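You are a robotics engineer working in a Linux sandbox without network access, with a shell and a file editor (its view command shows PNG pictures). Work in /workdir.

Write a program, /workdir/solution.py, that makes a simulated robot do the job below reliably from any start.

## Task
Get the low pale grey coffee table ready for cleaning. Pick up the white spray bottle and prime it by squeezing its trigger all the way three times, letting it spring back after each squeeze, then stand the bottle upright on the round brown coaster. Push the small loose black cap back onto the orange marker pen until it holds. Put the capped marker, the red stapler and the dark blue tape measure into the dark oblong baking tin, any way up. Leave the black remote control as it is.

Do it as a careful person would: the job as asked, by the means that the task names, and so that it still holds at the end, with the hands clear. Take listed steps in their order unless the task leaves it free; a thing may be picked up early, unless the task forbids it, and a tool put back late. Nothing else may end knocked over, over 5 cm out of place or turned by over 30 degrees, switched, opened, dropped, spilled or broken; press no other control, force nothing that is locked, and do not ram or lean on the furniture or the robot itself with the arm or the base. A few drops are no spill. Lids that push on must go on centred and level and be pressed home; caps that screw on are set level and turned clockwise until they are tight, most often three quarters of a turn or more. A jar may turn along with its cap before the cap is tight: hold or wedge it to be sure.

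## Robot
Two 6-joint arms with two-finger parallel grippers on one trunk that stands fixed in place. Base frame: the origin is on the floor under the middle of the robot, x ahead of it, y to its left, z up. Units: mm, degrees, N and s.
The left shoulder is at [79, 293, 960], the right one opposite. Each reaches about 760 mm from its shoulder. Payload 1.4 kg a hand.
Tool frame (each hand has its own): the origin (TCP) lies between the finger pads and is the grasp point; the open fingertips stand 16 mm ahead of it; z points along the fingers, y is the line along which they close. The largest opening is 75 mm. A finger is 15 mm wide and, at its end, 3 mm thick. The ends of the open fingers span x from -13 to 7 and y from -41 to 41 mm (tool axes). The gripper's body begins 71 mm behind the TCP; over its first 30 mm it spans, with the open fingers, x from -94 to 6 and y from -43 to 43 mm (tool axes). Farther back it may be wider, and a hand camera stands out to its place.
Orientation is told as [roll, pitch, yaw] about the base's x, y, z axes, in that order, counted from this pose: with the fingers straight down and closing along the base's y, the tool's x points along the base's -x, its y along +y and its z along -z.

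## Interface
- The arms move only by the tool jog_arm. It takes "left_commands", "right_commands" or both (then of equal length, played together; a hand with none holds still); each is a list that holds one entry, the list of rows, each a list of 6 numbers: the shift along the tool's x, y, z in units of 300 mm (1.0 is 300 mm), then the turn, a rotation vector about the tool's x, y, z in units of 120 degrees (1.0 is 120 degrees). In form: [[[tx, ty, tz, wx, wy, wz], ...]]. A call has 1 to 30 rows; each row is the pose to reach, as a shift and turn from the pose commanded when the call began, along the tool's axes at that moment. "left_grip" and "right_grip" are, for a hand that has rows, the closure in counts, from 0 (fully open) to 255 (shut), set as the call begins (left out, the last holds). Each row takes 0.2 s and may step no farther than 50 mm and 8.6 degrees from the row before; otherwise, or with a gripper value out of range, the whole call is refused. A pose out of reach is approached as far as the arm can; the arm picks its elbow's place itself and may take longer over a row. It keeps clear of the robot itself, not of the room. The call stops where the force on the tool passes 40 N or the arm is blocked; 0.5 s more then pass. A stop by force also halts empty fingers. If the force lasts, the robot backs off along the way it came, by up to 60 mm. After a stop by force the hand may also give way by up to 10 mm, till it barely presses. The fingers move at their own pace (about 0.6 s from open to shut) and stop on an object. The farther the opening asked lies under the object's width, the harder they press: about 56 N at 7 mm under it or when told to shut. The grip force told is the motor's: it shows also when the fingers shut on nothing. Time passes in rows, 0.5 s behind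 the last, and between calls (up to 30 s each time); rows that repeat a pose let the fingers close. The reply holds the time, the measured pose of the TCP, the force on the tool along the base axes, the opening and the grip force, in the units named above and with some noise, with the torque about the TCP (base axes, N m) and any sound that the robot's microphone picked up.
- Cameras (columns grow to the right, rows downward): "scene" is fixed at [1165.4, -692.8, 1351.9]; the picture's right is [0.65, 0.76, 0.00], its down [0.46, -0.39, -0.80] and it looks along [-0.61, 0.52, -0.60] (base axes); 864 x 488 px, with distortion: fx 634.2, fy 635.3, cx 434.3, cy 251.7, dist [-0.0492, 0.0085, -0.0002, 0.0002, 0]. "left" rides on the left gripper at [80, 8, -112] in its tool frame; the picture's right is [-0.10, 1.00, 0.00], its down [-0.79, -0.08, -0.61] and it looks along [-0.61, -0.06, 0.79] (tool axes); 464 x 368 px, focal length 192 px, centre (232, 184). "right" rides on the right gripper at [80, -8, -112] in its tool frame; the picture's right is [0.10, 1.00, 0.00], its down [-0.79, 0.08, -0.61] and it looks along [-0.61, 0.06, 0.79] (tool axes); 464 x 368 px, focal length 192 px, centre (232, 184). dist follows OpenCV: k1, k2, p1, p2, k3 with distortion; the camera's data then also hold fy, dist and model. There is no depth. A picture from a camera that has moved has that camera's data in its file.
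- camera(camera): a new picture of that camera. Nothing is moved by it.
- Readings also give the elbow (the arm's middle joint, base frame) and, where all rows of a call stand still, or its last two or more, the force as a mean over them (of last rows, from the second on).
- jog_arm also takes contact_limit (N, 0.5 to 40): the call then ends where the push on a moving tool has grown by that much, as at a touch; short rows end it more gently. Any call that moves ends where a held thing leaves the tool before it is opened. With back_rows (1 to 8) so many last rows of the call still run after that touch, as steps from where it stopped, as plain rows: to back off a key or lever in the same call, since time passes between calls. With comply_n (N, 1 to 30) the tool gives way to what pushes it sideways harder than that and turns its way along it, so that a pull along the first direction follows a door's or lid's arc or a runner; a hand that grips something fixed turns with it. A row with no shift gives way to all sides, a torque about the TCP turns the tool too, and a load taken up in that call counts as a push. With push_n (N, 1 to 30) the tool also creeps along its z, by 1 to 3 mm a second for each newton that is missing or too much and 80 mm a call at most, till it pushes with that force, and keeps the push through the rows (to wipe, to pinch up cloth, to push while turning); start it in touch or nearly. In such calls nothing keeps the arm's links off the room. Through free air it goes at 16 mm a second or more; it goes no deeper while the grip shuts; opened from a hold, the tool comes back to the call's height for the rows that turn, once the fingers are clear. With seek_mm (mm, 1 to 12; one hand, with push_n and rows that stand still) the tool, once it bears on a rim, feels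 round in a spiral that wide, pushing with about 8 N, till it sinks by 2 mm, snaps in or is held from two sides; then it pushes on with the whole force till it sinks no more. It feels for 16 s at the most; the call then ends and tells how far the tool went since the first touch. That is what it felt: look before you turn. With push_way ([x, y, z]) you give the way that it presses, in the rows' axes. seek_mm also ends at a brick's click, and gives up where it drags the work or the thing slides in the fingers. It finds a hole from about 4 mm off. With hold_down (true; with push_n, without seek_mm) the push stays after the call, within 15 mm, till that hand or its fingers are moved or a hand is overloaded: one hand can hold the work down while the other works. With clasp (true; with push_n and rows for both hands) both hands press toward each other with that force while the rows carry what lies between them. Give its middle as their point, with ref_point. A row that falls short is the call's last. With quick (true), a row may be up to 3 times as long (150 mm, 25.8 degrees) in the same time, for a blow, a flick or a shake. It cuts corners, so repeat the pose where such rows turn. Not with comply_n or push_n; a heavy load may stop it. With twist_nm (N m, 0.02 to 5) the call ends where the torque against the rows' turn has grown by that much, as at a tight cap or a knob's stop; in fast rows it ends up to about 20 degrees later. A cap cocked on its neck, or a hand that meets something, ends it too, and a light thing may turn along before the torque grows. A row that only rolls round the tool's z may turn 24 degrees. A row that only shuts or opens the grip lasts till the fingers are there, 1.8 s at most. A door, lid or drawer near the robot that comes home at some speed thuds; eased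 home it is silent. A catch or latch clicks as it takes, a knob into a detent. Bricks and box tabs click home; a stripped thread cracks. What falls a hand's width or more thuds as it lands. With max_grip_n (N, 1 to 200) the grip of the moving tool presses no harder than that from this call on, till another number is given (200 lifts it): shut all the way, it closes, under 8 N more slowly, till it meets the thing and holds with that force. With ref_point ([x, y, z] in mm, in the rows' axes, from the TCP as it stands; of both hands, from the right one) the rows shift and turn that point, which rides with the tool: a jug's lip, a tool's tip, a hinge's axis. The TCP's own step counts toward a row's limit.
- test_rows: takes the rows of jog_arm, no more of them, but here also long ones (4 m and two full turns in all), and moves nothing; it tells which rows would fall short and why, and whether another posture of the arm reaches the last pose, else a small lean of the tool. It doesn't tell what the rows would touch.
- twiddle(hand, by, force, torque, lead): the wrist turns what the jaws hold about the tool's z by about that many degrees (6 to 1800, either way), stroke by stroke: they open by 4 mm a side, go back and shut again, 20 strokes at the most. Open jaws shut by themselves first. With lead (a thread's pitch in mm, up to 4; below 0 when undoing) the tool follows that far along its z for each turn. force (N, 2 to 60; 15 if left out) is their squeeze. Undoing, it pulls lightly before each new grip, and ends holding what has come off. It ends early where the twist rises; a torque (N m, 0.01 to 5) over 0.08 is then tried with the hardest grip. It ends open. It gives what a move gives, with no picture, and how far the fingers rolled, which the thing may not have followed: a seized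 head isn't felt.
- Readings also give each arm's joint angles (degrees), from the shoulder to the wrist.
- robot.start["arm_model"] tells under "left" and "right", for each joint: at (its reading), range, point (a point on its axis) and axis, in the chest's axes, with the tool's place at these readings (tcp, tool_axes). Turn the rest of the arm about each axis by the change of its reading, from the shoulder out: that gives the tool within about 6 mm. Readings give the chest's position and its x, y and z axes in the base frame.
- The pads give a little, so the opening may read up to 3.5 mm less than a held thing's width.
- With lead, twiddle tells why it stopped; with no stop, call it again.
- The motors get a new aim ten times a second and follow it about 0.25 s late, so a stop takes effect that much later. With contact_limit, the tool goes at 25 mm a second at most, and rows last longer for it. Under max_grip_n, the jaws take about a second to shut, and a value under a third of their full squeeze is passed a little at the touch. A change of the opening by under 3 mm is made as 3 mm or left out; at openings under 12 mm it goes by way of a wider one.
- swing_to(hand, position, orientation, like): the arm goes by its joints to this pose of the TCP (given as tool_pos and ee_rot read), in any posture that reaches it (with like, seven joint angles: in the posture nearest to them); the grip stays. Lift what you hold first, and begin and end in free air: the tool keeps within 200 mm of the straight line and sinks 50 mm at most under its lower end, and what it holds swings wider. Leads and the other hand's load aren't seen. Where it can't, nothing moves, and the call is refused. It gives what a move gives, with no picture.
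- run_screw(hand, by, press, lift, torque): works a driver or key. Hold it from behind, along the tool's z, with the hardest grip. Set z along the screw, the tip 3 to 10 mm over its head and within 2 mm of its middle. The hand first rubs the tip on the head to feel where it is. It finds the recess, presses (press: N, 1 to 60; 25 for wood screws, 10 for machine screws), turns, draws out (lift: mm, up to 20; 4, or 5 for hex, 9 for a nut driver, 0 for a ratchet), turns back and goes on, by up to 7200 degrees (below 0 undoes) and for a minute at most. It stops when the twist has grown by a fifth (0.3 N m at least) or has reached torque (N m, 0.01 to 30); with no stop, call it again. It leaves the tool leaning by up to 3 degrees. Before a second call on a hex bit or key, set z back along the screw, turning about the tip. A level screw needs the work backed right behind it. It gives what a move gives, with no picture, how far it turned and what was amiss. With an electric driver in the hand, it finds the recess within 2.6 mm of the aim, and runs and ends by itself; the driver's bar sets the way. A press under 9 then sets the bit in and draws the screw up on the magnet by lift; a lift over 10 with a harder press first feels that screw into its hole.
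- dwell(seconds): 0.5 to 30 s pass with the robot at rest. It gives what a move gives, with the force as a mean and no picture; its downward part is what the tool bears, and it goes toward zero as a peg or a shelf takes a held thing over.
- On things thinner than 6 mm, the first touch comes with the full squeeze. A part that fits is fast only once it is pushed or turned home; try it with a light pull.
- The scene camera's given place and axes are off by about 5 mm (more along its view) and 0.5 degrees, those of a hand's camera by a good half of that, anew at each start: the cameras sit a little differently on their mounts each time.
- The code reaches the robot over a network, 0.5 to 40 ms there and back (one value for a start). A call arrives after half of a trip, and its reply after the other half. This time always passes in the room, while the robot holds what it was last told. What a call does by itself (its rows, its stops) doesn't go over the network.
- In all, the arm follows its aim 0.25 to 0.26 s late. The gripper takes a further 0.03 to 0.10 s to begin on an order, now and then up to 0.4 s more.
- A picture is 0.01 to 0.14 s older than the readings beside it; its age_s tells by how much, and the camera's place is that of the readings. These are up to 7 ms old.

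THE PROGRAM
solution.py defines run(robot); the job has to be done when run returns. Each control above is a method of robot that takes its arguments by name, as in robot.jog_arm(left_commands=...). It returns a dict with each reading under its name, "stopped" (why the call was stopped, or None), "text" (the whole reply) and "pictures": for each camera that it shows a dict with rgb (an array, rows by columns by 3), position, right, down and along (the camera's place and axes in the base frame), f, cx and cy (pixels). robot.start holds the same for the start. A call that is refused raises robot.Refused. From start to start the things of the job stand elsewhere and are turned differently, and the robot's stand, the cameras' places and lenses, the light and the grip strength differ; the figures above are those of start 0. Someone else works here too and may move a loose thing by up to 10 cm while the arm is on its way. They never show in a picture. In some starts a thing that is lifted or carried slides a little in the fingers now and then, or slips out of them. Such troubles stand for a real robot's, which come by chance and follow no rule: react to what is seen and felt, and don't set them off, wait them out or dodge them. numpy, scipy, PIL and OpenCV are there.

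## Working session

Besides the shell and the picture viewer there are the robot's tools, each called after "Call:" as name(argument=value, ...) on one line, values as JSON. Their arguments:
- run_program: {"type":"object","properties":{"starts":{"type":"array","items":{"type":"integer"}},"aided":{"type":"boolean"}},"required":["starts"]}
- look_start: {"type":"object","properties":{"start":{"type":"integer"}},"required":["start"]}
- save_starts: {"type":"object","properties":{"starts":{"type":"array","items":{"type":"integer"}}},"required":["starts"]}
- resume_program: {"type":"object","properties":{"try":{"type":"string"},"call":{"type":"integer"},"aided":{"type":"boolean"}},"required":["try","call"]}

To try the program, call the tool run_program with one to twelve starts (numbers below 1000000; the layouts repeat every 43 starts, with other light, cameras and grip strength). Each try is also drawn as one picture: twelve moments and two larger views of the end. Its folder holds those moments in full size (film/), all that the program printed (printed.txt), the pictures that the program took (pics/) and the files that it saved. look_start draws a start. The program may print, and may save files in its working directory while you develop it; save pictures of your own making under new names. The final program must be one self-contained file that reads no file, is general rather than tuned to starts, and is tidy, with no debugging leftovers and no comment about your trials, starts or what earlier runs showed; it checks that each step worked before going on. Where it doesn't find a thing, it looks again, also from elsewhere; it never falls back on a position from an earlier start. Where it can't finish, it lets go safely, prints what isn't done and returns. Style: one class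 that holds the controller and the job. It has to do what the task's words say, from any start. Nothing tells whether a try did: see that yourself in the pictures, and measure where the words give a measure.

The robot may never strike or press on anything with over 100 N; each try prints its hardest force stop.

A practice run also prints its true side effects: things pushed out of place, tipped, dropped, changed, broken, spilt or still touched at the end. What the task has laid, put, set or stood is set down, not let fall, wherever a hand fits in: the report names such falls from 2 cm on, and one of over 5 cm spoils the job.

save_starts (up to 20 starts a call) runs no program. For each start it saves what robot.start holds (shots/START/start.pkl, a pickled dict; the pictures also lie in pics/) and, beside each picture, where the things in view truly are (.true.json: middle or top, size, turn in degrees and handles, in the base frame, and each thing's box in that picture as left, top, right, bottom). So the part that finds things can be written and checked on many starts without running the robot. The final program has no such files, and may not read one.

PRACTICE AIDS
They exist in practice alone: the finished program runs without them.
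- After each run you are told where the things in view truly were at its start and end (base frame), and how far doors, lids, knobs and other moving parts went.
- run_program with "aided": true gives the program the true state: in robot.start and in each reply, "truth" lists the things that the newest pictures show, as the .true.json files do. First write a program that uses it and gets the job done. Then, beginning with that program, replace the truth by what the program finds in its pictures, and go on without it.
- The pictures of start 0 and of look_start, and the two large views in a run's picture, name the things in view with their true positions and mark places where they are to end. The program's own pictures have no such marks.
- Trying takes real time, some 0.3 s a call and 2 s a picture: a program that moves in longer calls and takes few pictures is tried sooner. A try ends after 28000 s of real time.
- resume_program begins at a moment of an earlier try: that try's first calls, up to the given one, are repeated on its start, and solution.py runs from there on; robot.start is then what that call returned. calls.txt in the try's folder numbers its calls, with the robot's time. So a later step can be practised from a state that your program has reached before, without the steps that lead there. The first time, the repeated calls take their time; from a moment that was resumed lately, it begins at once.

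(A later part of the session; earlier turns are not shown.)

```bash
cd /workdir && cat src/e_belief.py
```

```text
PLAIN_THINGS = ("bottle", "stapler", "pen", "coaster", "tin")
FAINT_THINGS = ("tape", "remote", "cap")
SURE_ENOUGH = {"cap": 0.82, "tin": 0.68}
SURVEY = [(330, 350, 0, 0, 0), (440, 280, -10, 12, 0), (400, 150, -50, 8, -40),
          (310, 130, -30, -5, 30)]
CHEST = shift(z=960)
MIDDLE = np.array([360, 0])
STAND_OFF, RELEASE = 75, 14
CARRY_HEIGHTS = 30, 45, 105
ATTEMPTS = 10
FIRST_PUSH, MOST_PUSH = 3, 30  # N
ENTERED = 3.5  # how far short of home the cap reads, at most, once the pen's nose is in
SLACK = 0.25
DOUBTS = {"trunk": [0.5, 1.2, 2.2, 10, 10, 6], ("scene", "mount"): [0.5, 0.5, 0.5, 5, 5, 9]}
for _hand in SIDE:
    DOUBTS[_hand, "offset"] = [2.5] * 6
    DOUBTS[_hand, "slack"] = [SLACK] * 6
    DOUBTS[_hand, "mount"] = [0.25, 0.25, 0.25, 3, 3, 5]


def tool_reading(reply, hand):
    pose = shift(*reply[hand + "_tool_pos"])
    pose[:3, :3] = Rotation.from_euler("xyz", reply[hand + "_ee_rot"], degrees=True).as_matrix()
    return pose @ FINGERS_DOWN


def joint_reading(reply, hand):
    angles, sign = reply[hand + "_joint angles"], -SIDE[hand]
    return np.array([sign * angles[0], angles[1], angles[3], angles[4],
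                     sign * (angles[5] - 90), sign * angles[6]])


def cheapest(options, judge, most, enough=12):
    """The cheapest of the options (cost, details), once a judge has added to their costs.

    The judge sees so many at the most, and none after enough of them passed.
    With none to be judged they count as they are. The cost is infinite if none will do.
    """
    options = sorted(options, key=lambda option: option[0])
    best = options[0] if options and not most else (np.inf, None, None)
    for cost, *details in options[:most]:
        if cost + 0.05 >= best[0] or not enough:
            break
        cost += judge(*details)
        enough -= cost < np.inf
        best = min(best, (cost, *details), key=lambda option: option[0])
    return best


def any_grip(*_):
    """The purpose that every hand and grip serves."""
    return 0


class Job:
    """The controller of the two arms, and the job that it does with them."""

    def __init__(self, robot):
        self.robot = robot
        self.reply = robot.start
        self.slot = {key: slice(6 * i, 6 * i + 6) for i, key in enumerate([*DOUBTS, *SHAPES])}
        self.prior = np.diag(np.r_[np.ravel(list(DOUBTS.values())), np.zeros(6 * len(SHAPES))] ** 2)
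        self.error, self.spread = np.zeros(len(self.prior)), self.prior.copy()
        self.things, self.packed, self.field = {}, {}, None
        self.squeezes, self.tip, self.troubles, self.heard = 0, np.eye(4), [], ""
        self.random = np.random.default_rng(0)
        self.mounts = {}
        for camera, picture in robot.start["pictures"].items():
            carrier = tool_reading(robot.start, camera) if camera in SIDE else np.eye(4)
            self.mounts[camera] = inverse(carrier) @ make_view(camera, picture).given
        self.arms = {hand: SimpleNamespace(
            command=tool_reading(robot.start, hand), adrift=True, way=np.zeros(6),
            sag=np.zeros(6), held=None, width=0, rest=0, mishaps=[], pen_tries=0) for hand in SIDE}

    # Where everything is. One Kalman filter holds the errors of the robot's
    # readings and the places of the things, on the table or in a hand.

    def joints(self, hand):
        return joint_reading(self.reply, hand)

    def opening(self, hand):
        return self.reply[hand + "_width"]

    def trunk(self):
        return CHEST @ from_twist(self.error[self.slot["trunk"]]) @ inverse(CHEST)

    def bias(self, hand):
        return self.error[self.slot[hand, "offset"]] + self.error[self.slot[hand, "slack"]]

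    def links(self, hand, joints=None):
        """Where the links and the tool truly are at given joint readings."""
        joints = self.joints(hand) if joints is None else joints
        return self.trunk() @ np.array(link_poses(hand, joints + self.bias(hand)))

    def tool(self, hand):
        """The true pose of a hand; for anything else, the frame of the room."""
        return self.links(hand)[6] if hand in SIDE else np.eye(4)

    def eye(self, camera):
        twist = self.error[self.slot[camera, "mount"]]
        return self.tool(camera) @ self.mounts[camera] @ from_twist(twist)

    def pose(self, name):
        return self.tool(self.things[name].holder) @ self.things[name].pose

    def rates(self, hand, body):
        """How a body that rides on a hand moves with each unknown."""
        rates = np.zeros((6, len(self.error)))
        if hand in SIDE:
            joints = np.array([lever(link, body)[:, axis]
                               for link, (_, axis) in zip(self.links(hand), LINKS)]).T
            rates[:, self.slot[hand, "offset"]] = rates[:, self.slot[hand, "slack"]] = joints
            rates[:, self.slot["trunk"]] = lever(CHEST, body)
        return rates

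    def note(self, reply):
        """Takes in new readings. The farther an arm went, the less its old slack tells."""
        for hand in SIDE:
            went = abs(joint_reading(reply, hand) - self.joints(hand)).sum()
            keep, slot = np.exp(-went / 80) * (1 - 0.08 * ramp(went, 0.3, 2)), self.slot[hand, "slack"]
            self.error[slot] *= keep
            self.spread[slot] *= keep
            self.spread[:, slot] *= keep
            self.spread[slot, slot] += (1 - keep**2) * SLACK**2 * np.eye(6)
        self.reply = reply
        self.heard += "".join(line for line in reply["text"].splitlines() if line.startswith("heard"))

    def register(self, name, pose, spread, holder=None):
        """Starts afresh with a thing's pose, in the room or in a hand."""
        slot = self.slot[name]
        self.spread[slot] = self.spread[:, slot] = 0
        self.spread[slot, slot] = spread
        thing = self.things.setdefault(name, SimpleNamespace(handled=False, lead=0))
        thing.pose, thing.holder, thing.handled = pose, holder, thing.handled or holder is not None
        thing.sightings, thing.lost, thing.sought = 0, False, False

    def correct(self, rates, weight, pull):
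        gain = self.spread @ rates.T @ np.linalg.inv(
            np.eye(len(pull)) + weight @ rates @ self.spread @ rates.T)
        self.error += gain @ pull
        self.spread -= gain @ weight @ rates @ self.spread
        self.spread = (self.spread + self.spread.T) / 2
        for name, thing in self.things.items():
            thing.pose = thing.pose @ from_twist(self.error[self.slot[name]])
            self.error[self.slot[name]] = 0

    def clear_view(self, view, name):
        """The pixels where nothing else that is known gets in the way of a thing."""
        back = inverse(self.eye(view.camera))
        covers, neighbours = [(placed(back, TRUNK)[0], 10)], []
        for hand in SIDE:
            parts = arm_shape(back @ self.links(hand), self.opening(hand))
            if hand == view.camera:
                covers += [(part, 0.7) for part in [parts[4], *parts[-6:]]]
            elif name in self.things and self.things[name].holder == hand:
                covers += [(part, 1) for part in parts[-6::3]]
                neighbours += [(part, 4) for part in parts[:-6] + parts[-5:-3] + parts[-2:]]
            else:
                covers += [(part, 10) for part in parts[:-6]] + [(part, 3) for part in parts[-6:]]
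        poses = {other: self.pose(other) for other in self.things if other != name}
        poses.update({other: self.pose("tin") @ pose for other, pose in self.packed.items()})
        for other, pose in poses.items():
            (covers if other == "pen" else neighbours).extend(
                (part, 1.5) for part in placed(back @ pose, SHAPES[other]))
        # What lies behind a thing matters only if the thing has no strong colour.
        faint = main_part(name).colour in ("dark", "brown")
        depth = (back @ self.pose(name))[2, 3] if name in self.things and not faint else np.inf
        covers += [(part, margin) for part, margin in neighbours if part.centre[2] < depth]
        clear = clear_of(view, covers)
        if view.camera in SIDE:
            clear[290:] = False
        return clear

    def match(self, view, name):
        """Fits a known thing to a picture: True if it is there, False if it is
        plainly not, None if the picture doesn't tell."""
        thing, pose, eye = self.things[name], self.pose(name), self.eye(view.camera)
        rates = self.rates(thing.holder, pose) - self.rates(view.camera, pose)
        rates[:, self.slot[name]] += np.eye(6)
        rates[:, self.slot[view.camera, "mount"]] -= lever(eye, pose)
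        fit = fit_shape(view, SHAPES[name], inverse(eye) @ pose,
                        rates @ self.spread @ rates.T, self.clear_view(view, name), name)
        LOG('match', view.camera, name, fit and (round(fit.quality,2), round(fit.shown,2), round(fit.surprise,1)))  #DEV
        if is_sound(fit, 0.12 if name == "cap" and thing.holder else 0.3):
            self.correct(rates, fit.weight, fit.pull)
            thing.sightings, thing.lost = thing.sightings + 1, False
            return True
        return False if fit and fit.shown > 0.6 and (fit.quality < 0.45 or fit.surprise > 20) else None

    def match_fingers(self, view):
        """Learns from a hand's own fingers how its camera sits."""
        eye, tool = self.eye(view.camera), self.tool(view.camera)
        rates = np.zeros((6, len(self.error)))
        rates[:, self.slot[view.camera, "mount"]] = -lever(eye, tool)
        fit = fit_shape(view, fingers(self.opening(view.camera)), inverse(eye) @ tool,
                        rates @ self.spread @ rates.T, clear_of(view, []))
        LOG('match', view.camera, 'fingers', fit and (round(fit.quality,2), round(fit.shown,2), round(fit.surprise,1)))  #DEV
        if fit and fit.quality > 0.85 and fit.surprise < 20:
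            self.correct(rates, fit.weight, fit.pull)

    def seek(self, view, name, within):
        """Searches a picture for a thing on the table, round where it last was."""
        known = self.things.get(name)
        rests = RESTS[name] if known and known.handled else RESTS[name][:1]
        near, within = (self.pose(name)[:2, 3], within) if known else (0, np.inf)
        score, pose = search(*self.sight(view, name), name, rests, near, within)
        LOG('seek', view.camera, name, round(score,2), None if pose is None else (pose[:3,3].round(), round(heading(pose[:2,0]+pose[:2,2]))))  #DEV
        if known and score > 0.5:
            pose = min(pose @ turn(Z, range(0, 360, SYMMETRY.get(name, 360))),
                       key=lambda twin: apart(twin, known.pose)[1])
            known.lost = known.lost and np.max(apart(pose, known.pose)) > 12
        if score < SURE_ENOUGH.get(name, 0.72):
            return False
        self.register(name, pose, on_table(name, pose, 12, 6))
        self.things[name].lead = 0
        self.match(view, name)
        return True

    def sight(self, view, name):
        return view, self.eye(view.camera), self.clear_view(view, name)

    def loosen(self, name):
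        """Allows for a thing's having moved on the table, or slid in the fingers."""
        thing = self.things[name]
        if thing.holder:
            self.register(name, thing.pose, in_hand(thing.pose), thing.holder)
        else:
            pose = settled(name, thing.pose)
            self.register(name, pose, on_table(name, pose, 10, 5))

    def find_nib(self, view):
        """Turns the pen end for end if its outline has fitted the last pictures plainly better so."""
        _, eye, clear = self.sight(view, "pen")
        seen, flip = inverse(eye) @ self.pose("pen"), shift(z=-9) @ turn(X, 180)
        fit, flipped = (fit_shape(view, SHAPES["pen"], pose, np.diag([1.0, 1, 0, 1, 1, 6]), clear, "pen")
                        for pose in (seen, seen @ flip))
        pen = self.things["pen"]
        if fit and flipped:
            pen.lead = min(pen.lead + fit.quality - flipped.quality, 0.35)
            LOG('nib', round(fit.quality - flipped.quality, 2), round(pen.lead, 2))  #DEV
        if pen.lead < -0.11:
            LOG('nib flipped')  #DEV
            pen.pose, pen.lead = pen.pose @ flip, -pen.lead
            self.loosen("pen")
            self.match(view, "pen")

    def study(self, view, within=180):
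        """Updates every thing in a picture and returns the names of those seen.

        One that is plainly not at its place is sought within a distance of it.
        """
        verdicts = dict.fromkeys(self.things)
        for _ in range(2):
            for name in SHAPES:
                if name in verdicts and not verdicts[name]:
                    verdicts[name] = self.match(view, name)
            if not any(verdicts.values()):
                break
        for name, verdict in verdicts.items():
            if verdict is False and within and not self.things[name].holder:
                self.things[name].lost = True
                verdicts[name] = self.seek(view, name, within)
        if verdicts.get("pen") and view.camera != OTHER.get(self.things["pen"].holder):
            self.find_nib(view)
        return {name for name, verdict in verdicts.items() if verdict}
```

```bash
cd /workdir && cat src/f_motion.py
```

```text
    # Moving the arms.

    def readings_for(self, hand, poses):
        """The joint readings at which a tool is truly at one or many poses."""
        return joints_for(hand, inverse(self.trunk()) @ poses) - self.bias(hand)

    def solve(self, hand, pose, excess=0):
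        """The joint readings for a pose; None if it is out of reach."""
        joints = self.readings_for(hand, pose)
        return joints if np.all((LOWEST - excess <= joints) & (joints <= HIGHEST + excess)) else None

    def solids(self, name, pose=None):
        pose = self.pose(name) if pose is None else pose
        return placed(pose, TIN_WALLS if name == "tin" else SHAPES[name])

    def obstacles(self, *without):
        """The trunk, and the arms and things but for those named and what they hold."""
        parts = list(TRUNK)
        for hand in SIDE.keys() - without:
            parts += arm_shape(self.links(hand), self.opening(hand))
        for name, thing in self.things.items():
            if name not in without and thing.holder not in without:
                parts += self.solids(name)
        for name, pose in self.packed.items():
            parts += self.solids(name, self.pose("tin") @ pose)
        return parts

    def load(self, hand):
        """The parts that a hand carries, in its own axes."""
        return [part for name, thing in self.things.items() if thing.holder == hand
                for part in self.solids(name, thing.pose)]

    def room(self, hand, joints, opening, obstacles, load=(), credit=8):
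        """How far an arm and its load stay from the obstacles and the table.

        Fingers and load may go down to the table; they count as higher by a credit.
        """
        links = self.links(hand, joints)
        arm, load = arm_shape(links, opening)[1:], placed(links[6], load)
        heights = np.array([part.points[:, 2].min() - TABLE for part in arm + load])
        heights[len(arm) - 6:] += credit
        return min(gap(arm + load, obstacles), heights.min())

    def leeway(self, aims):
        """How far apart the robot's controller takes the arms to be at commanded joints."""
        shapes = {hand: arm_shape(link_poses(hand, aims[hand] if hand in aims else self.aim(hand)),
                                  self.opening(hand)) for hand in SIDE}
        return min(gap(*shapes.values()), *(gap(shapes[hand][1:], TRUNK) for hand in aims))

    def mishap(self, hand, what, joints=None):
        """Returns the error for a mishap, and has later plans avoid the arm's posture."""
        self.arms[hand].mishaps.append(self.joints(hand) if joints is None else joints)
        return RuntimeError(what)

    def aim(self, hand):
        return joints_for(hand, self.arms[hand].command)

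    def send(self, commands, **options):
        """Plays lists of commanded poses, one for each moving hand; returns any stop."""
        rows = {}
        for hand, poses in commands.items():
            back = inverse(self.arms[hand].command)
            twists = np.array([to_twist(back @ pose) for pose in poses])
            rows[hand + "_commands"] = [np.c_[twists[:, 3:] / 300, twists[:, :3] / 120].tolist()]
        if max(np.abs(row).max() for row in rows.values()) > 0.03:
            verdict = self.robot.test_rows(**rows)["text"]
            if "would fall short" in verdict:
                LOG(verdict[:600])  #DEV
                raise self.mishap(hand, "the arm can't follow its path", joints_for(hand, poses[-1]))
        self.note(self.robot.jog_arm(**rows, **options))
        stopped = self.reply["stopped"] or ("out of reach" in self.reply["text"] and "out of reach")
        for hand, poses in commands.items():
            arm = self.arms[hand]
            arm.command = tool_reading(self.reply, hand) if stopped else poses[-1]
            arm.adrift = arm.adrift or bool(stopped)
        if stopped: LOG('STOP', stopped, [l for l in self.reply['text'].split('\n') if 'reach' in l])  #DEV
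        self.check_holds()
        return stopped

    def drive(self, hand, path, pace, **options):
        """Takes an arm along a path of joint readings, pace mm a row; returns any stop.

        The command leads the path by the joints' friction, by the load and by
        the sag that was left after the last move.
        """
        arm, aims = self.arms[hand], []
        middle = carry(self.things[arm.held].pose, 80 * Z * (arm.held == "bottle")) if arm.held else 0 * Z
        for before, joints in zip(path, path[1:]):
            arm.way = np.where(abs(joints - before) > 0.08, np.sign(joints - before), arm.way)
            links = self.links(hand, joints)
            weight = WEIGHTS.get(arm.held, 0) * Z
            bearing = yielding(links, carry(links[6], middle), weight)
            aims.append(joints + arm.sag + bearing + friction(links) * arm.way)
        poses = paced([arm.command] + [tool_at(hand, aim) for aim in aims], pace)
        poses.append(poses[-1])
        turned = sum(angle for _, angle in map(apart, poses, poses[1:]))
        for chunk in np.array_split(poses, int(max(len(poses) / 30.5, turned / 130)) + 1):
            stopped = self.send({hand: chunk}, **options)
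            if stopped:
                arm.way = np.zeros(6)
                return stopped
        print(json.dumps([hand,arm.held,*[x.tolist() for x in (path[0],path[-1],aims[-1],self.joints(hand),arm.way,yielding(links, carry(links[6], middle), Z))],self.reply['t']]),file=open('drive.txt','a'))  #DEV
        arm.sag = np.clip(arm.sag + path[-1] - self.joints(hand), -MOST_SAG, MOST_SAG)
        return None

    def line(self, hand, goal, pace=20, **options):
        """Takes a tool straight to a pose; returns any stop."""
        path = [self.solve(hand, pose, 3) for pose in between(self.tool(hand), goal, 10)]
        if any(joints is None for joints in path):
            raise self.mishap(hand, "a pose is out of reach")
        return self.drive(hand, [self.joints(hand)] + path, pace, **options)

    def glide(self, hand, goal, pace=20, within=np.inf):
        """Takes a tool straight through free air, and corrects it till it is near enough."""
        allowed = within + WEIGHTS.get(self.arms[hand].held, 0)
        for _ in range(4):
            stopped = self.line(hand, goal, pace)
            distance, angle = apart(self.tool(hand), goal)
            LOG('glide', hand, round(distance,1), round(angle,1))  #DEV
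            if stopped or distance > allowed + 12 or (distance < within and angle < within / 2):
                break
        if stopped or distance > allowed + 6:
            raise self.mishap(hand, "the arm met something")

    def relax(self, hand):
        """Commands an arm to where it is, so that it neither bears nor presses."""
        arm = self.arms[hand]
        arm.sag = arm.way = np.zeros(6)
        self.send({hand: paced([arm.command, tool_at(hand, self.joints(hand))], 15)[-30:]})

    def route(self, hand, goal, margin, level):
        """A path of joint readings that keeps a margin from everything, or None.

        Near its ends the path may be as close to things as the ends are. A level
        path keeps the load upright, and close over the table where it can.
        """
        start, obstacles, load = self.joints(hand), self.obstacles(hand), self.load(hand)

        def room(joints):
            return min(self.room(hand, joints, self.opening(hand), obstacles, load),
                       self.leeway({hand: joints}) + 15)

        ends = [(joints, room(joints)) for joints in (start, goal)]

        def spare(joints):
            return -1 if joints is None else room(joints) - min(
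                margin, *(free - 4 + margin / 160 * travel(end, joints) for end, free in ends))

        def leg(i, j):
            if level:
                return [self.solve(hand, pose, 2) for pose in between(tools[i], tools[j], 12)]
            return np.linspace(stops[i], stops[j], int(travel(stops[i], stops[j]) / 12) + 2)[1:]

        def is_free(postures):
            checked, free = postures[0], 0
            for joints in postures:
                if joints is None or travel(checked, joints) > free:
                    checked, free = joints, spare(joints)
                    if free < 0:
                        return False
            return True

        stops = [start, goal] + [stop for stop in self.waypoints(hand, goal, level) if spare(stop) > 0]
        tools = self.links(hand, np.array(stops))[6]
        heights = (tools @ self.things["bottle"].pose)[:, 2, 3] - TABLE if level else np.zeros(len(stops))
        queue, paths = [(0, 0, 0)], {}
        while queue and 1 not in paths:
            cost, before, i = heapq.heappop(queue)
            if i in paths or (i and not is_free(leg(before, i))):
                continue
            paths[i] = [*paths[before], *leg(before, i)] if i else [start]
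            for j, stop in enumerate(stops):
                length = travel(stops[i], stop) * max(1, (heights[i] + heights[j]) / 2 / CARRY_HEIGHTS[0])
                detour = length + travel(stop, goal) - travel(stops[i], goal)
                heapq.heappush(queue, (cost + detour + 25 * (j != 1), i, j))
        return paths.get(1)

    def waypoints(self, hand, goal, level):
        """Joint readings that a path to a goal might go by; None for those out of reach."""
        start = self.joints(hand)
        poses = [pose for tool in self.links(hand, np.array([start, goal]))[6] for way in (40, 90, 160)
                 for pose in (shift(z=way) @ tool, tool @ shift(z=-way))]
        for centre in [start, goal, (start + goal) / 2, parked(hand)] * 9:
            joints = np.clip(centre + self.random.normal([0, -15, 5, 0, 0, 0], 18), LOWEST, HIGHEST)
            poses.append(self.links(hand, joints)[6])
        if level:
            grip = self.hold(hand).pose
            poses = [shift(*bottle[:2, 3], TABLE + height) @ turn(Z, heading(bottle[:2, 0])) @ grip
                     for bottle in poses @ inverse(grip) for height in CARRY_HEIGHTS]
        return [self.solve(hand, pose) for pose in poses]

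    def move(self, hand, goal):
        """Takes an arm through free air to a pose, or to given joint readings."""
        arm = self.arms[hand]
        goal = self.solve(hand, goal, 2) if goal.ndim == 2 else goal
        if goal is None:
            raise RuntimeError("a pose is out of reach")
        if arm.adrift and self.room(hand, self.joints(hand), self.opening(hand),
                                    self.obstacles(hand), self.load(hand)) > 20:
            self.anchor(hand)
        ways = [(22, True), (14, True)] * (arm.held == "bottle") + [(28, False), (20, False), (10, False)]
        path = next(filter(None, (self.route(hand, goal, *way) for way in ways)), None)
        if not path:
            raise self.mishap(hand, "no free path", goal)
        if self.drive(hand, path, 28 if arm.held else 42):
            raise RuntimeError("the arm met something")

    def anchor(self, hand):
        """Makes the robot's commanded pose, vague after a stop, the one on record."""
        arm = self.arms[hand]
        angles = Rotation.from_matrix((arm.command @ FINGERS_DOWN)[:3, :3]).as_euler("xyz", degrees=True)
        try:
            self.note(self.robot.swing_to(
                hand=hand, position=arm.command[:3, 3].tolist(), orientation=angles.tolist(),
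                like=list(self.reply[hand + "_joint angles"])))
            arm.adrift = False
        except self.robot.Refused as refusal:
            LOG('anchor refused', refusal)  #DEV
            arm.adrift = True

    def park(self, hand):
        if travel(self.joints(hand), parked(hand)) > 60:
            self.move(hand, parked(hand))

    def outlying(self, places):
        """How far places (x, y) are outside the field where things may be laid."""
        return np.maximum((places @ self.field[:, :2].T + self.field[:, 2]).max(axis=1), 0)

    def make_way(self, hand, goal, margin=60):
        """Takes an arm out of the other's way to given joint readings. A load stays over the table."""
        if not self.arms[hand].held or goal is None:
            return self.park(hand)
        other, tool, load = OTHER[hand], self.tool(hand), self.load(hand)
        obstacles = self.obstacles(hand)
        swept = [part for joints in np.linspace(self.joints(other), goal, 4)
                 for part in arm_shape(self.links(other, joints), 75)]
        places = box(range(280, 560, 40), range(-480, 481, 40), (TABLE + 110, TABLE + 190, TABLE + 290))
        poses = np.array([shift(*place - tool[:3, 3]) @ spun(tool, spin)
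                          for place in places for spin in (-60, -30, 0, 30, 60)])
        postures = self.readings_for(hand, poses)
        costs = strain(hand, postures) + self.outlying(poses[:, :2, 3]) / 30

        def judge(joints):
            parts = arm_shape(self.links(hand, joints), 14) + placed(self.links(hand, joints)[6], load)
            free = gap(parts, swept, margin) >= margin and self.room(hand, joints, 14, obstacles, load) > 35
            return 0 if free else np.inf

        cost, joints = cheapest([(cost + travel(self.joints(hand), joints) / 300, joints)
                                 for cost, joints in zip(costs, postures) if cost < np.inf], judge, 1000, 1)[:2]
        return self.move(hand, joints if cost < np.inf else parked(hand))

    def set_grip(self, hand, opening, force=200):
        counts = int(np.clip(round(255 * (1 - opening / 75)), 0, 255))
        self.send({hand: [self.arms[hand].command] * 2}, max_grip_n=force, **{hand + "_grip": counts})

    def wait(self, seconds):
        self.note(self.robot.dwell(seconds=seconds))
        self.check_holds()

    def check_holds(self):
        """Raises if a thing has left the fingers; it is then sought under the hand."""
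        for hand, arm in self.arms.items():
            if arm.held and self.opening(hand) < arm.width - 5:
                name = arm.held
                self.let_go(hand, 60)
                self.things[name].lost = True
                raise RuntimeError(f"the {name} slipped from the fingers")

    def let_go(self, hand, doubt):
        """Notes that what a hand held now rests on the table."""
        arm = self.arms[hand]
        pose = settled(arm.held, self.pose(arm.held))
        if arm.held == "bottle" and np.linalg.norm((pose - self.pose("coaster"))[:2, 3]) < 30:
            pose = shift(z=6) @ pose
        self.register(arm.held, pose, on_table(arm.held, pose, doubt, doubt))
        arm.held, arm.sag = None, np.zeros(6)

    # Looking.

    def picture(self, camera):
        return make_view(camera, self.robot.camera(camera=camera)["pictures"][camera])

    def look(self, camera):
        """Takes a picture and returns the names of the things seen in it."""
        view = self.picture(camera)
        seen = self.study(view)
        SHOW(self, view)  #DEV
        return seen

    def survey(self):
        """Looks over the table with all cameras, to find the things and the robot's errors."""
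        for hand in SIDE:
            self.anchor(hand)
            self.set_grip(hand, 75)
            self.glide(hand, shift(z=max(10, 830 - self.tool(hand)[2, 3])) @ self.tool(hand), 40)
            self.park(hand)
        shots = [(self.reply, self.picture("scene"))]
        for hand, side in SIDE.items():
            for x, y, yaw, tilt, roll in SURVEY:
                self.move(hand, aimed((x, y * side, 820), yaw * side, tilt, roll * side))
                shots.append((self.reply, self.picture(hand)))
            self.park(hand)
        SAVE('shots', shots)  #DEV
        self.digest(shots)
        if len(self.things) < 4:
            raise RuntimeError("too few things show on the table")
        self.chart_table(shots)

    def chart_table(self, shots):
        """Notes the field where things may be laid: among the things, and on bare
        table between the arms, well away from its edges."""
        now, votes = self.reply, 0
        grid = np.stack(np.meshgrid(np.arange(100, 700, 10), np.arange(-400, 400, 10),
                                    [TABLE]), axis=-1)[:, :, 0]
        for self.reply, view in shots:
            seen = carry(inverse(self.eye(view.camera)), grid)
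            pixels = np.clip(project(view, seen), -10, 2000)
            usable = look_up(view, self.clear_view(view, "tin")[None], 0, pixels) & (seen[..., 2] > 40)
            votes = votes + usable * (sample(view.pale, pixels) - 0.6)
        self.reply = now
        bare = grid[minimum_filter(votes, 17, mode="constant") > 0]
        SAVE('votes', votes)  #DEV
        self.field = ConvexHull([*bare[:, :2], *(self.pose(name)[:2, 3] for name in self.things)]).equations

    def digest(self, shots):
        """Goes over the survey's pictures three times, each time from better guesses."""
        now = self.reply
        for wanted in (PLAIN_THINGS, PLAIN_THINGS, ()):
            if not wanted:
                for name in PLAIN_THINGS + FAINT_THINGS:
                    self.elect(name, shots)
            self.spread += 0.1 * self.prior
            for name, thing in self.things.items():
                self.register(name, thing.pose, on_table(name, thing.pose, 6, 3))
            for reply, view in shots:
                self.note(reply)
                if view.camera in SIDE:
                    self.match_fingers(view)
                self.study(view, 0)
                for name in wanted:
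                    if name not in self.things:
                        self.seek(view, name, np.inf)
                if not wanted: SHOW(self, view)  #DEV
            LOG('sightings', {n: t.sightings for n, t in self.things.items()})  #DEV
            if wanted:
                self.things = {name: thing for name, thing in self.things.items() if thing.sightings > 1}
        self.note(now)

    def elect(self, name, shots):
        """Of the poses that single pictures suggest for a thing, takes the best supported."""
        poses, sights = [self.things.pop(name).pose] if name in self.things else [], []
        for self.reply, view in shots:
            sights.append(self.sight(view, name))
            score, pose = search(*sights[-1], name, RESTS[name][:1], 0, np.inf)
            if score > 0.62 and all(np.max(apart(pose, known)) > 8 for known in poses):
                poses.append(pose)
        slop = np.diag([0.5, 0.5, 0.5, 2, 2, 2])
        votes = [support(name, pose, on_table(name, pose, 3.5, 2) + slop, sights) for pose in poses]
        LOG('elect', name, [(round(v,2), *p[:2,3].round(), round(heading(p[:2,0]+p[:2,2]))) for v,p in zip(votes,poses)])  #DEV
        if max(votes, default=0) > 0.2:
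            pose = poses[np.argmax(votes)]
            self.register(name, pose, on_table(name, pose, 6, 3))

    def viewpoints(self, hand, name):
        """Tool poses to look for a thing from: first on its last place, then on all the table."""
        poses = [aimed((x, y * SIDE[hand], 820), yaw * SIDE[hand], tilt, roll * SIDE[hand])
                 for x, y, yaw, tilt, roll in SURVEY]
        if name in self.things:
            place = self.pose(name)[:3, 3]
            yaw = heading(place - arm_base(hand))
            near = [aimed(place, yaw + swing, tilt) @ shift(x=-50, z=-back)
                    for swing in (0, 35, -35) for back, tilt in ((170, 10), (200, 35), (330, 25))]
            near = [pose for pose in near if np.isfinite(self.reach(hand, pose)[0]) and self.room(
                hand, self.readings_for(hand, pose), 75, self.obstacles(hand)) > 45 and (
                name != "bottle" or pose[2, 3] > TABLE + 300)]
            poses = near[::2][:3] + poses
        return poses

    def find(self, name):
        """Looks for a thing that isn't where it was, from more and more places."""
        def shows(camera):
            view = self.picture(camera)
            found = name in self.study(view) or self.seek(view, name, np.inf)
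            SHOW(self, view, 'find ' + name)  #DEV
            return found

        if name in self.things:
            self.things[name].sought = True
            self.wait(1.5)
        self.withdraw()
        if shows("scene"):
            return
        place = self.pose(name)[:3, 3] if name in self.things else np.zeros(3)
        for hand in sorted(SIDE, key=lambda hand: np.linalg.norm(place - arm_base(hand))):
            if not self.arms[hand].held:
                self.set_grip(hand, 75)
                for pose in self.viewpoints(hand, name):
                    self.make_way(OTHER[hand], self.solve(hand, pose))
                    self.move(hand, pose)
                    if shows(hand):
                        return
                self.park(hand)
                if shows("scene"):
                    return
        raise RuntimeError(f"the {name} can't be found")

    def locate(self, *names):
        """Finds those of the named things whose place isn't known."""
        for name in names:
            if name not in self.things or self.things[name].lost:
                self.find(name)
```

```bash
cd /workdir && cat src/g_handling.py src/h_bottle.py
```

```text
    # Planning. A purpose is a function that tells what it costs to do a step with
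    # a hand and a grip, after checking so many ways of doing it against the
    # obstacles (with 0, by reach alone). What can't be done costs infinitely much.

    def reach(self, hand, poses):
        """What it costs an arm to work at each of some poses, and to draw back or rise from it."""
        poses = np.reshape(poses, (-1, 4, 4))
        postures = [self.readings_for(hand, near)
                    for near in (poses, poses @ shift(z=-STAND_OFF), shift(z=25) @ poses)]
        return 0.7 * sum(strain(hand, joints) for joints in postures) + self.distrust(hand, postures[0])

    def distrust(self, hand, postures):
        """A cost for postures near those in which an arm had a mishap."""
        return sum(2 * np.exp(-(np.nan_to_num(travel(postures, joints)) / 130) ** 2)
                   for joints in self.arms[hand].mishaps)

    def crowding(self, hand, pose, opening, obstacles, load=()):
        """What it costs to work at a pose as near to the obstacles as it is."""
        room = self.room(hand, self.readings_for(hand, pose), opening, obstacles, load, 16)
        if room > 0:
            back = self.readings_for(hand, pose @ shift(z=-STAND_OFF))
            room = min(room, self.room(hand, back, opening, obstacles, (), 16))
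        return 4 * ramp(room, 16, 0) ** 2 if room > 0 else np.inf

    def taker(self, name, rest, purpose, *without):
        """A function that finds the best way (cost, hand, grip) to take a thing at a pose."""
        obstacles, known = self.obstacles(name, *SIDE, *without), {}

        def serves(hand, grip, most):
            key = hand, grip.pose.tobytes(), most
            if key not in known:
                known[key] = purpose(hand, grip, most)
            return known[key]

        def best(pose, most=400):
            def judge(hand, grip):
                swept = [] if np.allclose(grip.pose, grip.entry) else self.solids(name, inverse(grip.pose))
                cost = self.crowding(hand, pose @ grip.entry, grip.opening, obstacles, swept)
                return cost + serves(hand, grip, 20) - serves(hand, grip, 0) if cost < np.inf else cost

            return cheapest([(cost + grip.cost + serves(hand, grip, 0), hand, grip)
                             for hand, arm in self.arms.items() if arm.held in (None, name)
                             for cost, grip in zip(self.reach(hand, pose @ entries), grips(name, rest))
                             if cost < np.inf and (grip.firm or purpose is any_grip)], judge, most)

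        entries = np.reshape([grip.entry for grip in grips(name, rest)], (-1, 4, 4))
        return best

    def lays(self, hand, grip, name, costs, poses, most, *onto):
        """The cheapest of some poses to lay a thing at: the cost and the pose."""
        costs = costs + self.reach(hand, poses @ grip.pose)
        obstacles = most and self.obstacles(name, *SIDE, *onto)
        load = most and self.solids(name, inverse(grip.pose))
        return cheapest(zip(costs, poses), lambda pose: self.crowding(
            hand, pose @ grip.pose, grip.width + RELEASE, obstacles, load), most, most // 5 + 1)[:2]

    def best_take(self, name, purpose, *without):
        """The best way (cost, hand, grip) to take a thing where it is, with some others gone."""
        pose = self.pose(name)
        return self.taker(name, way_of_resting(name, pose), purpose, *without)(pose)

    def spots(self, name, rest, kept_free=()):
        """Poses on the table where a thing has room."""
        others = self.obstacles(name, *SIDE) + list(kept_free)
        grid = box(np.arange(200, 720, 25), np.arange(-480, 481, 25), (0,))
        grid = grid[self.outlying(grid[:, :2]) < 10]
        poses = [shift(*place) @ turn(Z, yaw) @ RESTS[name][rest]
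                 for place in grid for yaw in range(0, 1 if (name, rest) == ("cap", 0) else 360, 20)]
        poses = [poses[i] for i in self.random.permutation(len(poses))[:3000]]
        free = [pose for pose in poses if gap(self.solids(name, pose), others, 25) >= 25]
        return np.reshape(free, (-1, 4, 4))

    def relayer(self, name, purpose):
        """A function that finds the cost and the pose of laying a thing on the
        table so that a hand can then take it for a purpose."""
        holder, here = self.things[name].holder, self.pose(name)
        rest = self.arms[holder].rest if holder else way_of_resting(name, here)
        taker, spots = self.taker(name, rest, purpose), self.spots(name, rest)
        costs = np.array([taker(pose, 0)[0] + apart(pose, here)[0] / 200 for pose in spots])
        costs, spots = costs[costs < np.inf], spots[costs < np.inf]
        retake = functools.cache(lambda i: taker(spots[i], 20)[0])

        def best(hand, grip, most):
            def judge(i, pose):
                return retake(i) + self.lays(hand, grip, name, 0, pose[None], 1)[0]

            options = zip(costs + self.reach(hand, spots @ grip.pose), itertools.count(), spots)
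            cost, _, pose = cheapest(options, judge, 5 * most, most // 5 + 1)
            return cost, pose

        return best

    # Taking and laying down.

    def hold(self, hand):
        """The grip that a hand has on its load."""
        arm = self.arms[hand]
        return Grip(inverse(self.things[arm.held].pose), None, arm.width, 0, 0, True)

    def confirm(self, camera, name):
        """Looks at a thing; raises unless it and its neighbours are about where they were."""
        before = {other: self.pose(other) for other, thing in self.things.items() if not thing.lost}
        if name not in self.look(camera) or any(self.things[other].lost for other in before):
            self.look("scene")
        for other, pose in {name: self.pose(name), **before}.items():
            distance, angle = apart(pose, self.pose(other))
            near = apart(self.pose(name), self.pose(other))[0] < 250
            missing = f"the {other} was not where it had been"
            if self.things[other].lost and (other == name or (near and self.troubles.count(missing) < 2)):
                raise RuntimeError(missing)
            if (distance > 25 and near) or (other == name and angle > 15):
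                self.wait(2.5)
                self.look(camera)
                raise RuntimeError(f"the {other} has been moved")

    def check_way(self, hand, pose, opening, *without):
        """Raises if something has got in the way of a tool at a pose."""
        joints = self.solve(hand, pose, 3)
        if joints is None or self.room(hand, joints, opening, self.obstacles(hand, *without),
                                       self.load(hand), 16) < -2.5:
            raise RuntimeError("the hand has no room")

    def check_load(self, hand):
        """Looks how a thing now sits in a hand; it may have pivoted a long way."""
        name = self.arms[hand].held
        self.loosen(name)
        views = [self.picture(camera) for camera in ("scene", hand)]
        if not any([name in self.study(view) for view in views]):
            sights = [self.sight(view, name) for view in views]
            vote, held = max(((support(name, self.tool(hand) @ held, in_hand(held), sights), held)
                              for held in turn(Y, range(-90, 91, 9)) @ self.things[name].pose),
                             key=lambda entry: entry[0])
            LOG('pivot', name, round(vote,2), apart(held, self.things[name].pose))  #DEV
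            if vote > 0.2:
                self.register(name, held, in_hand(held), hand)
                for view in views:
                    self.study(view)
        for view in views: SHOW(self, view)  #DEV

    def grasp(self, name, hand, grip):
        """Closes a hand on a thing, after looking at it twice on the way in."""
        arm = self.arms[hand]
        self.make_way(OTHER[hand], self.solve(hand, self.pose(name) @ grip.entry))
        self.set_grip(hand, grip.opening)
        self.move(hand, self.pose(name) @ grip.entry @ shift(z=-STAND_OFF))
        self.loosen(name)
        for back, pace, within in ((38, 12, 3), (18, 8, 1.8)):
            self.confirm(hand, name)
            self.check_way(hand, self.pose(name) @ grip.entry, grip.opening, name)
            self.glide(hand, self.pose(name) @ grip.entry @ shift(z=-back), pace, within)
        self.line(hand, self.pose(name) @ grip.entry, 5)
        held = inverse(self.tool(hand)) @ self.pose(name) @ grip.entry @ inverse(grip.pose)
        LOG('take', name, hand, 'off', to_twist(held @ grip.pose), 'grip', to_twist(grip.pose).round())  #DEV
        if apart(held, inverse(grip.pose))[0] > 7:
            raise self.mishap(hand, f"the fingers didn't get round the {name}")
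        self.things[name].handled = True
        self.set_grip(hand, 0)
        LOG('width', self.opening(hand), grip.width, self.reply[hand+'_grip_force'])  #DEV
        if abs(self.opening(hand) + 1 - grip.width) > 5:
            self.set_grip(hand, grip.opening)
            raise self.mishap(hand, f"the fingers missed the {name}")
        held = shift(y=-(held @ grip.pose)[1, 3]) @ held
        arm.held, arm.width, arm.rest = name, self.opening(hand), way_of_resting(name, self.pose(name))
        self.register(name, held, in_hand(held), hand)

    def take(self, name, hand, grip):
        self.grasp(name, hand, grip)
        self.glide(hand, shift(z=25) @ self.tool(hand), 8, 10)
        self.look(hand)

    def lay(self, hand, target, base=None):
        """Sets a held thing down at a pose, which is given in the axes of a base if there is one."""
        arm, name = self.arms[hand], self.arms[hand].held

        def above(height):
            frame = self.pose(base) if base else np.eye(4)
            return shift(z=height) @ frame @ target @ inverse(self.things[name].pose)

        self.make_way(OTHER[hand], self.solve(hand, above(0)))
        self.move(hand, above(85 if base == "tin" else 25))
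        before = above(0)
        self.check_load(hand)
        if base and self.things[base].lost:
            self.look("scene")
        if (base and self.things[base].lost) or apart(before, above(0))[0] > 25:
            raise RuntimeError(f"the {base or name} has moved")
        self.check_way(hand, above(0), arm.width + RELEASE, "coaster" if base == "coaster" else name)
        self.glide(hand, above(12), 10, 3)
        self.line(hand, above(-4), 4)
        LOG('lay', name, hand, 'off', to_twist(inverse(above(0)) @ self.tool(hand)))  #DEV
        if self.tool(hand)[2, 3] > above(18)[2, 3]:
            raise self.mishap(hand, f"the {name} met something on its way down")
        self.release(hand)

    def release(self, hand):
        self.relax(hand)
        self.let_go(hand, 6)
        self.set_grip(hand, self.arms[hand].width + RELEASE)
        self.glide(hand, self.tool(hand) @ shift(z=-STAND_OFF), 12)

    def put_aside(self, hand, kept_free=()):
        """Lays a held thing on a free place of the table, well within reach."""
        arm = self.arms[hand]
        spots = self.spots(arm.held, arm.rest, kept_free)
        costs = np.linalg.norm(spots[:, :2, 3] - MIDDLE, axis=1) / 80
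        cost, pose = self.lays(hand, self.hold(hand), arm.held, costs, spots, 100)
        if cost == np.inf:
            raise RuntimeError(f"no free place for the {arm.held}")
        self.lay(hand, pose)

    def clear_beside(self, name):
        """Moves aside one of the job's loose things that keeps the hands from another."""
        for other in ("pen", "cap", "marker", "stapler", "tape"):
            if other != name and other in self.things and not self.things[other].holder:
                cost, hand, grip = self.best_take(name, any_grip, other)
                cost, *choice = self.best_take(other, any_grip) if cost < np.inf else (cost,)
                if cost < np.inf:
                    joints = self.readings_for(hand, self.pose(name) @ grip.entry)
                    kept_free = arm_shape(self.links(hand, joints), 75)
                    self.take(other, *choice)
                    return self.put_aside(choice[0], kept_free)
        raise RuntimeError(f"no way to get hold of the {name}")

    def relay(self, name, purpose):
        """Shifts a thing on the table: to where a hand can take it for a purpose, or else nearer."""
        relayer, hand = self.relayer(name, purpose), self.things[name].holder
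        if not hand:
            cost, hand, grip = self.best_take(name, lambda *way: relayer(*way)[0])
            if cost == np.inf:
                cost, hand, grip = self.best_take(name, any_grip)
            if cost == np.inf:
                return self.empty_hands() if any(arm.held for arm in self.arms.values()) else self.clear_beside(name)
            self.take(name, hand, grip)
        cost, pose = relayer(hand, self.hold(hand), 60)
        LOG('relay', name, round(cost,2))  #DEV
        if cost < np.inf:
            self.lay(hand, pose)
        else:
            self.put_aside(hand)
        self.look(hand)

    def ready(self, name, purpose):
        """Sees to it that a hand can take a thing for a purpose; returns the hand and the grip."""
        for shifts_left in (3, 2, 1, 0):
            if not self.things[name].holder:
                cost, *choice = self.best_take(name, purpose)
                LOG('ready', name, round(cost,2))  #DEV
                if cost < np.inf:
                    return choice
            if shifts_left:
                self.relay(name, purpose)
        raise RuntimeError(f"no good way to hold the {name}")

    def empty_hands(self):
        """Lays whatever the hands hold on the table."""
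        for hand, arm in self.arms.items():
            if arm.held:
                self.put_aside(hand)

    def sink_loads(self):
        """The last resort: lowers whatever the hands hold straight to the table, and lets go."""
        for hand, arm in self.arms.items():
            if arm.held:
                self.line(hand, shift(z=TABLE - 3 - lowest(self.solids(arm.held))) @ self.tool(hand), 5)
                self.release(hand)

    def serves(self, name, purpose):
        """Whether a thing is held in a way that serves a purpose well enough."""
        holder = self.things[name].holder
        return holder and purpose(holder, self.hold(holder), 60) < 8

    def fetch(self, name, purpose):
        """Gets a thing into a hand in a way that serves a purpose; returns the hand."""
        if not self.serves(name, purpose):
            self.take(name, *self.ready(name, purpose))
        return self.things[name].holder
    # The bottle: one hand holds its head, the other pinches trigger and collar.

    def on_coaster(self, hand, grip, most):
        """The cost and the pose of standing the bottle on the coaster."""
        return self.lays(hand, grip, "bottle", 0, self.pose("coaster") @ shift(z=6) @ YAWS, most, "coaster")

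    def raising(self, hand, grip, most):
        """The cost and the arm's path of raising the fallen bottle by its neck. The foot
        slides on the table, which bears most of the weight, and may swing round."""
        pose, obstacles = self.pose("bottle"), most and self.obstacles("bottle", "coaster", *SIDE)
        ahead, lifts = unit(pose[:3, 2] * [1, 1, 0]), np.linspace(0, 90, 19)
        foot, load, options = shift(*pose[:2, 3], TABLE), self.solids("bottle", inverse(grip.pose)), []
        for drag, swing in itertools.product((60, 120, 180), range(-180, 181, 20)):
            poses = foot @ turn(Z, swing * ramp(lifts, 25, 90)) @ turn(np.cross(ahead, Z), lifts)
            poses[:, :3, 3] += np.outer(lifts / 90, drag * ahead) + np.outer(ramp(lifts, 70, 90), 12 * Z)
            path = self.readings_for(hand, poses @ inverse(foot) @ pose @ grip.pose)
            options.append((3 * strain(hand, path).mean() + abs(swing) / 90 + drag / 200, path))

        def judge(path):
            return max(0 if self.room(hand, path[i], grip.width, obstacles, load if i > 8 else (), 16) > 3
                       else np.inf for i in range(3, 19, 3))

        return cheapest(options, judge, most, 1)[:2]

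    def right_bottle(self):
        """Finds the bottle and the coaster, and raises the bottle if it has fallen over."""
        self.locate("bottle", "coaster")
        if self.things["bottle"].holder or not way_of_resting("bottle", self.pose("bottle")):
            return
        cost, hand, grip = self.best_take("bottle", lambda *way: self.raising(*way)[0])
        LOG('raise', round(cost,2))  #DEV
        if cost == np.inf:
            self.clear_beside("bottle")
            raise RuntimeError("the fallen bottle is hard to get at")
        self.park(OTHER[hand])
        self.grasp("bottle", hand, grip)
        cost, path = self.raising(hand, self.hold(hand), 40)
        if cost == np.inf or self.drive(hand, path, 8):
            self.release(hand)
            raise self.mishap(hand, "the bottle can't be raised")
        self.arms[hand].rest = 0
        self.check_load(hand)

    def squeezer(self):
        """A function that finds, for a hand and its grip, the best way to work the trigger:
        the cost, the bottle's pose, and the other hand's pose in the bottle's axes."""
        obstacles, here = self.obstacles("bottle", *SIDE), self.pose("bottle")[:3, 3]
        places = [place for place in box(range(330, 640, 30), range(-210, 211, 30), (TABLE + 30, TABLE + 60, TABLE + 105))
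                  if gap([solid(None, ring(0, 56) + place, ring(270, 56) + place)], obstacles) > 25]
        poses = np.concatenate([shift(*place) @ YAWS for place in places] * len(PINCHES))
        pinches = np.repeat(PINCHES, len(poses) // len(PINCHES), axis=0)
        costs = np.linalg.norm((poses[:, :3, 3] - here) * [1, 1, 3], axis=1) / 300
        costs = {hand: costs + self.outlying(poses[:, :2, 3]) / 40 + self.reach(OTHER[hand], poses @ pinches)
                 for hand in SIDE}

        def best(hand, grip, most):
            def judge(pose, pinch):
                other, joints = OTHER[hand], self.readings_for(hand, pose @ grip.pose)
                leeway = min(self.leeway({hand: joints, other: self.readings_for(other, near)})
                             for near in (pose @ pinch, pose @ pinch @ shift(z=-STAND_OFF)))
                if leeway < 8:
                    return np.inf
                holder = arm_shape(self.links(hand, joints), grip.width)
                return (2 * ramp(leeway, 28, 8) + self.crowding(hand, pose @ grip.pose, grip.width, obstacles)
                        + self.crowding(other, pose @ pinch, 75, obstacles + holder))

            some = np.flatnonzero(costs[hand] < np.inf)
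            sums = costs[hand][some] + self.reach(hand, poses[some] @ grip.pose)
            return cheapest([(sums[i], poses[some[i]], pinches[some[i]])
                             for i in np.argsort(sums)[:1 + 8 * most]], judge, 8 * most, most // 5 + 1)

        return best

    def squeeze(self, hand, pinch, force):
        """Pinches the trigger once and lets it spring back; returns whether it went all the way."""
        self.loosen("bottle")
        self.confirm(hand, "bottle")
        self.glide(hand, self.pose("bottle") @ pinch, 8, 2)
        self.heard = ""
        self.set_grip(hand, 0, force)
        self.wait(0.8)
        home = "click" in self.heard or SQUEEZED - 7 < self.opening(hand) < SQUEEZED
        LOG('squeezed', self.opening(hand), home)  #DEV
        self.squeezes += home
        self.set_grip(hand, 75)
        self.wait(0.8)
        return home

    def prime_bottle(self):
        if self.squeezes >= 3:
            return
        self.right_bottle()
        squeezer = self.squeezer()
        hand = self.fetch("bottle", lambda hand, grip, most: np.inf if grip.pose[2, 3] < 235 else (
            squeezer(hand, grip, most)[0] / 2 + min(self.on_coaster(hand, grip, most)[0], 5)))
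        other, (cost, pose, pinch) = OTHER[hand], self.squeezer()(hand, self.hold(hand), 80)
        LOG('squeeze plan', round(cost,2), pose is not None and pose[:3,3])  #DEV
        if cost == np.inf:
            raise RuntimeError("no place to work the trigger")
        self.park(other)
        self.set_grip(other, 75)
        self.move(hand, pose @ self.hold(hand).pose)
        self.check_load(hand)
        self.glide(hand, pose @ self.hold(hand).pose, 10, 5)
        self.move(other, self.pose("bottle") @ pinch @ shift(z=-STAND_OFF))
        self.confirm(other, "bottle")
        self.glide(other, self.pose("bottle") @ pinch @ shift(z=-35), 8, 2)
        while self.squeezes < 3:
            if not (self.squeeze(other, pinch, PINCH_FORCE) or self.squeeze(other, pinch, 200)):
                raise self.mishap(other, "the trigger doesn't go all the way")
        self.glide(other, self.tool(other) @ shift(z=-STAND_OFF), 12)

    def bottle_stands(self):
        """Whether the bottle stands free, upright and on the middle of the coaster."""
        x, y = (inverse(self.pose("coaster")) @ self.pose("bottle"))[:2, 3]
        return not self.things["bottle"].holder and np.hypot(x, y) < 18 and self.pose("bottle")[2, 2] > 0.99

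    def stand_bottle(self):
        self.right_bottle()
        if not self.bottle_stands():
            hand = self.fetch("bottle", lambda *way: self.on_coaster(*way)[0])
            self.park(OTHER[hand])
            self.check_load(hand)
            cost, pose = self.on_coaster(hand, self.hold(hand), 60)
            if cost == np.inf:
                raise RuntimeError("the coaster is out of reach")
            self.lay(hand, inverse(self.pose("coaster")) @ pose, "coaster")
            self.confirm(hand, "bottle")
        if not self.bottle_stands():
            raise RuntimeError("the bottle isn't on the coaster")
```

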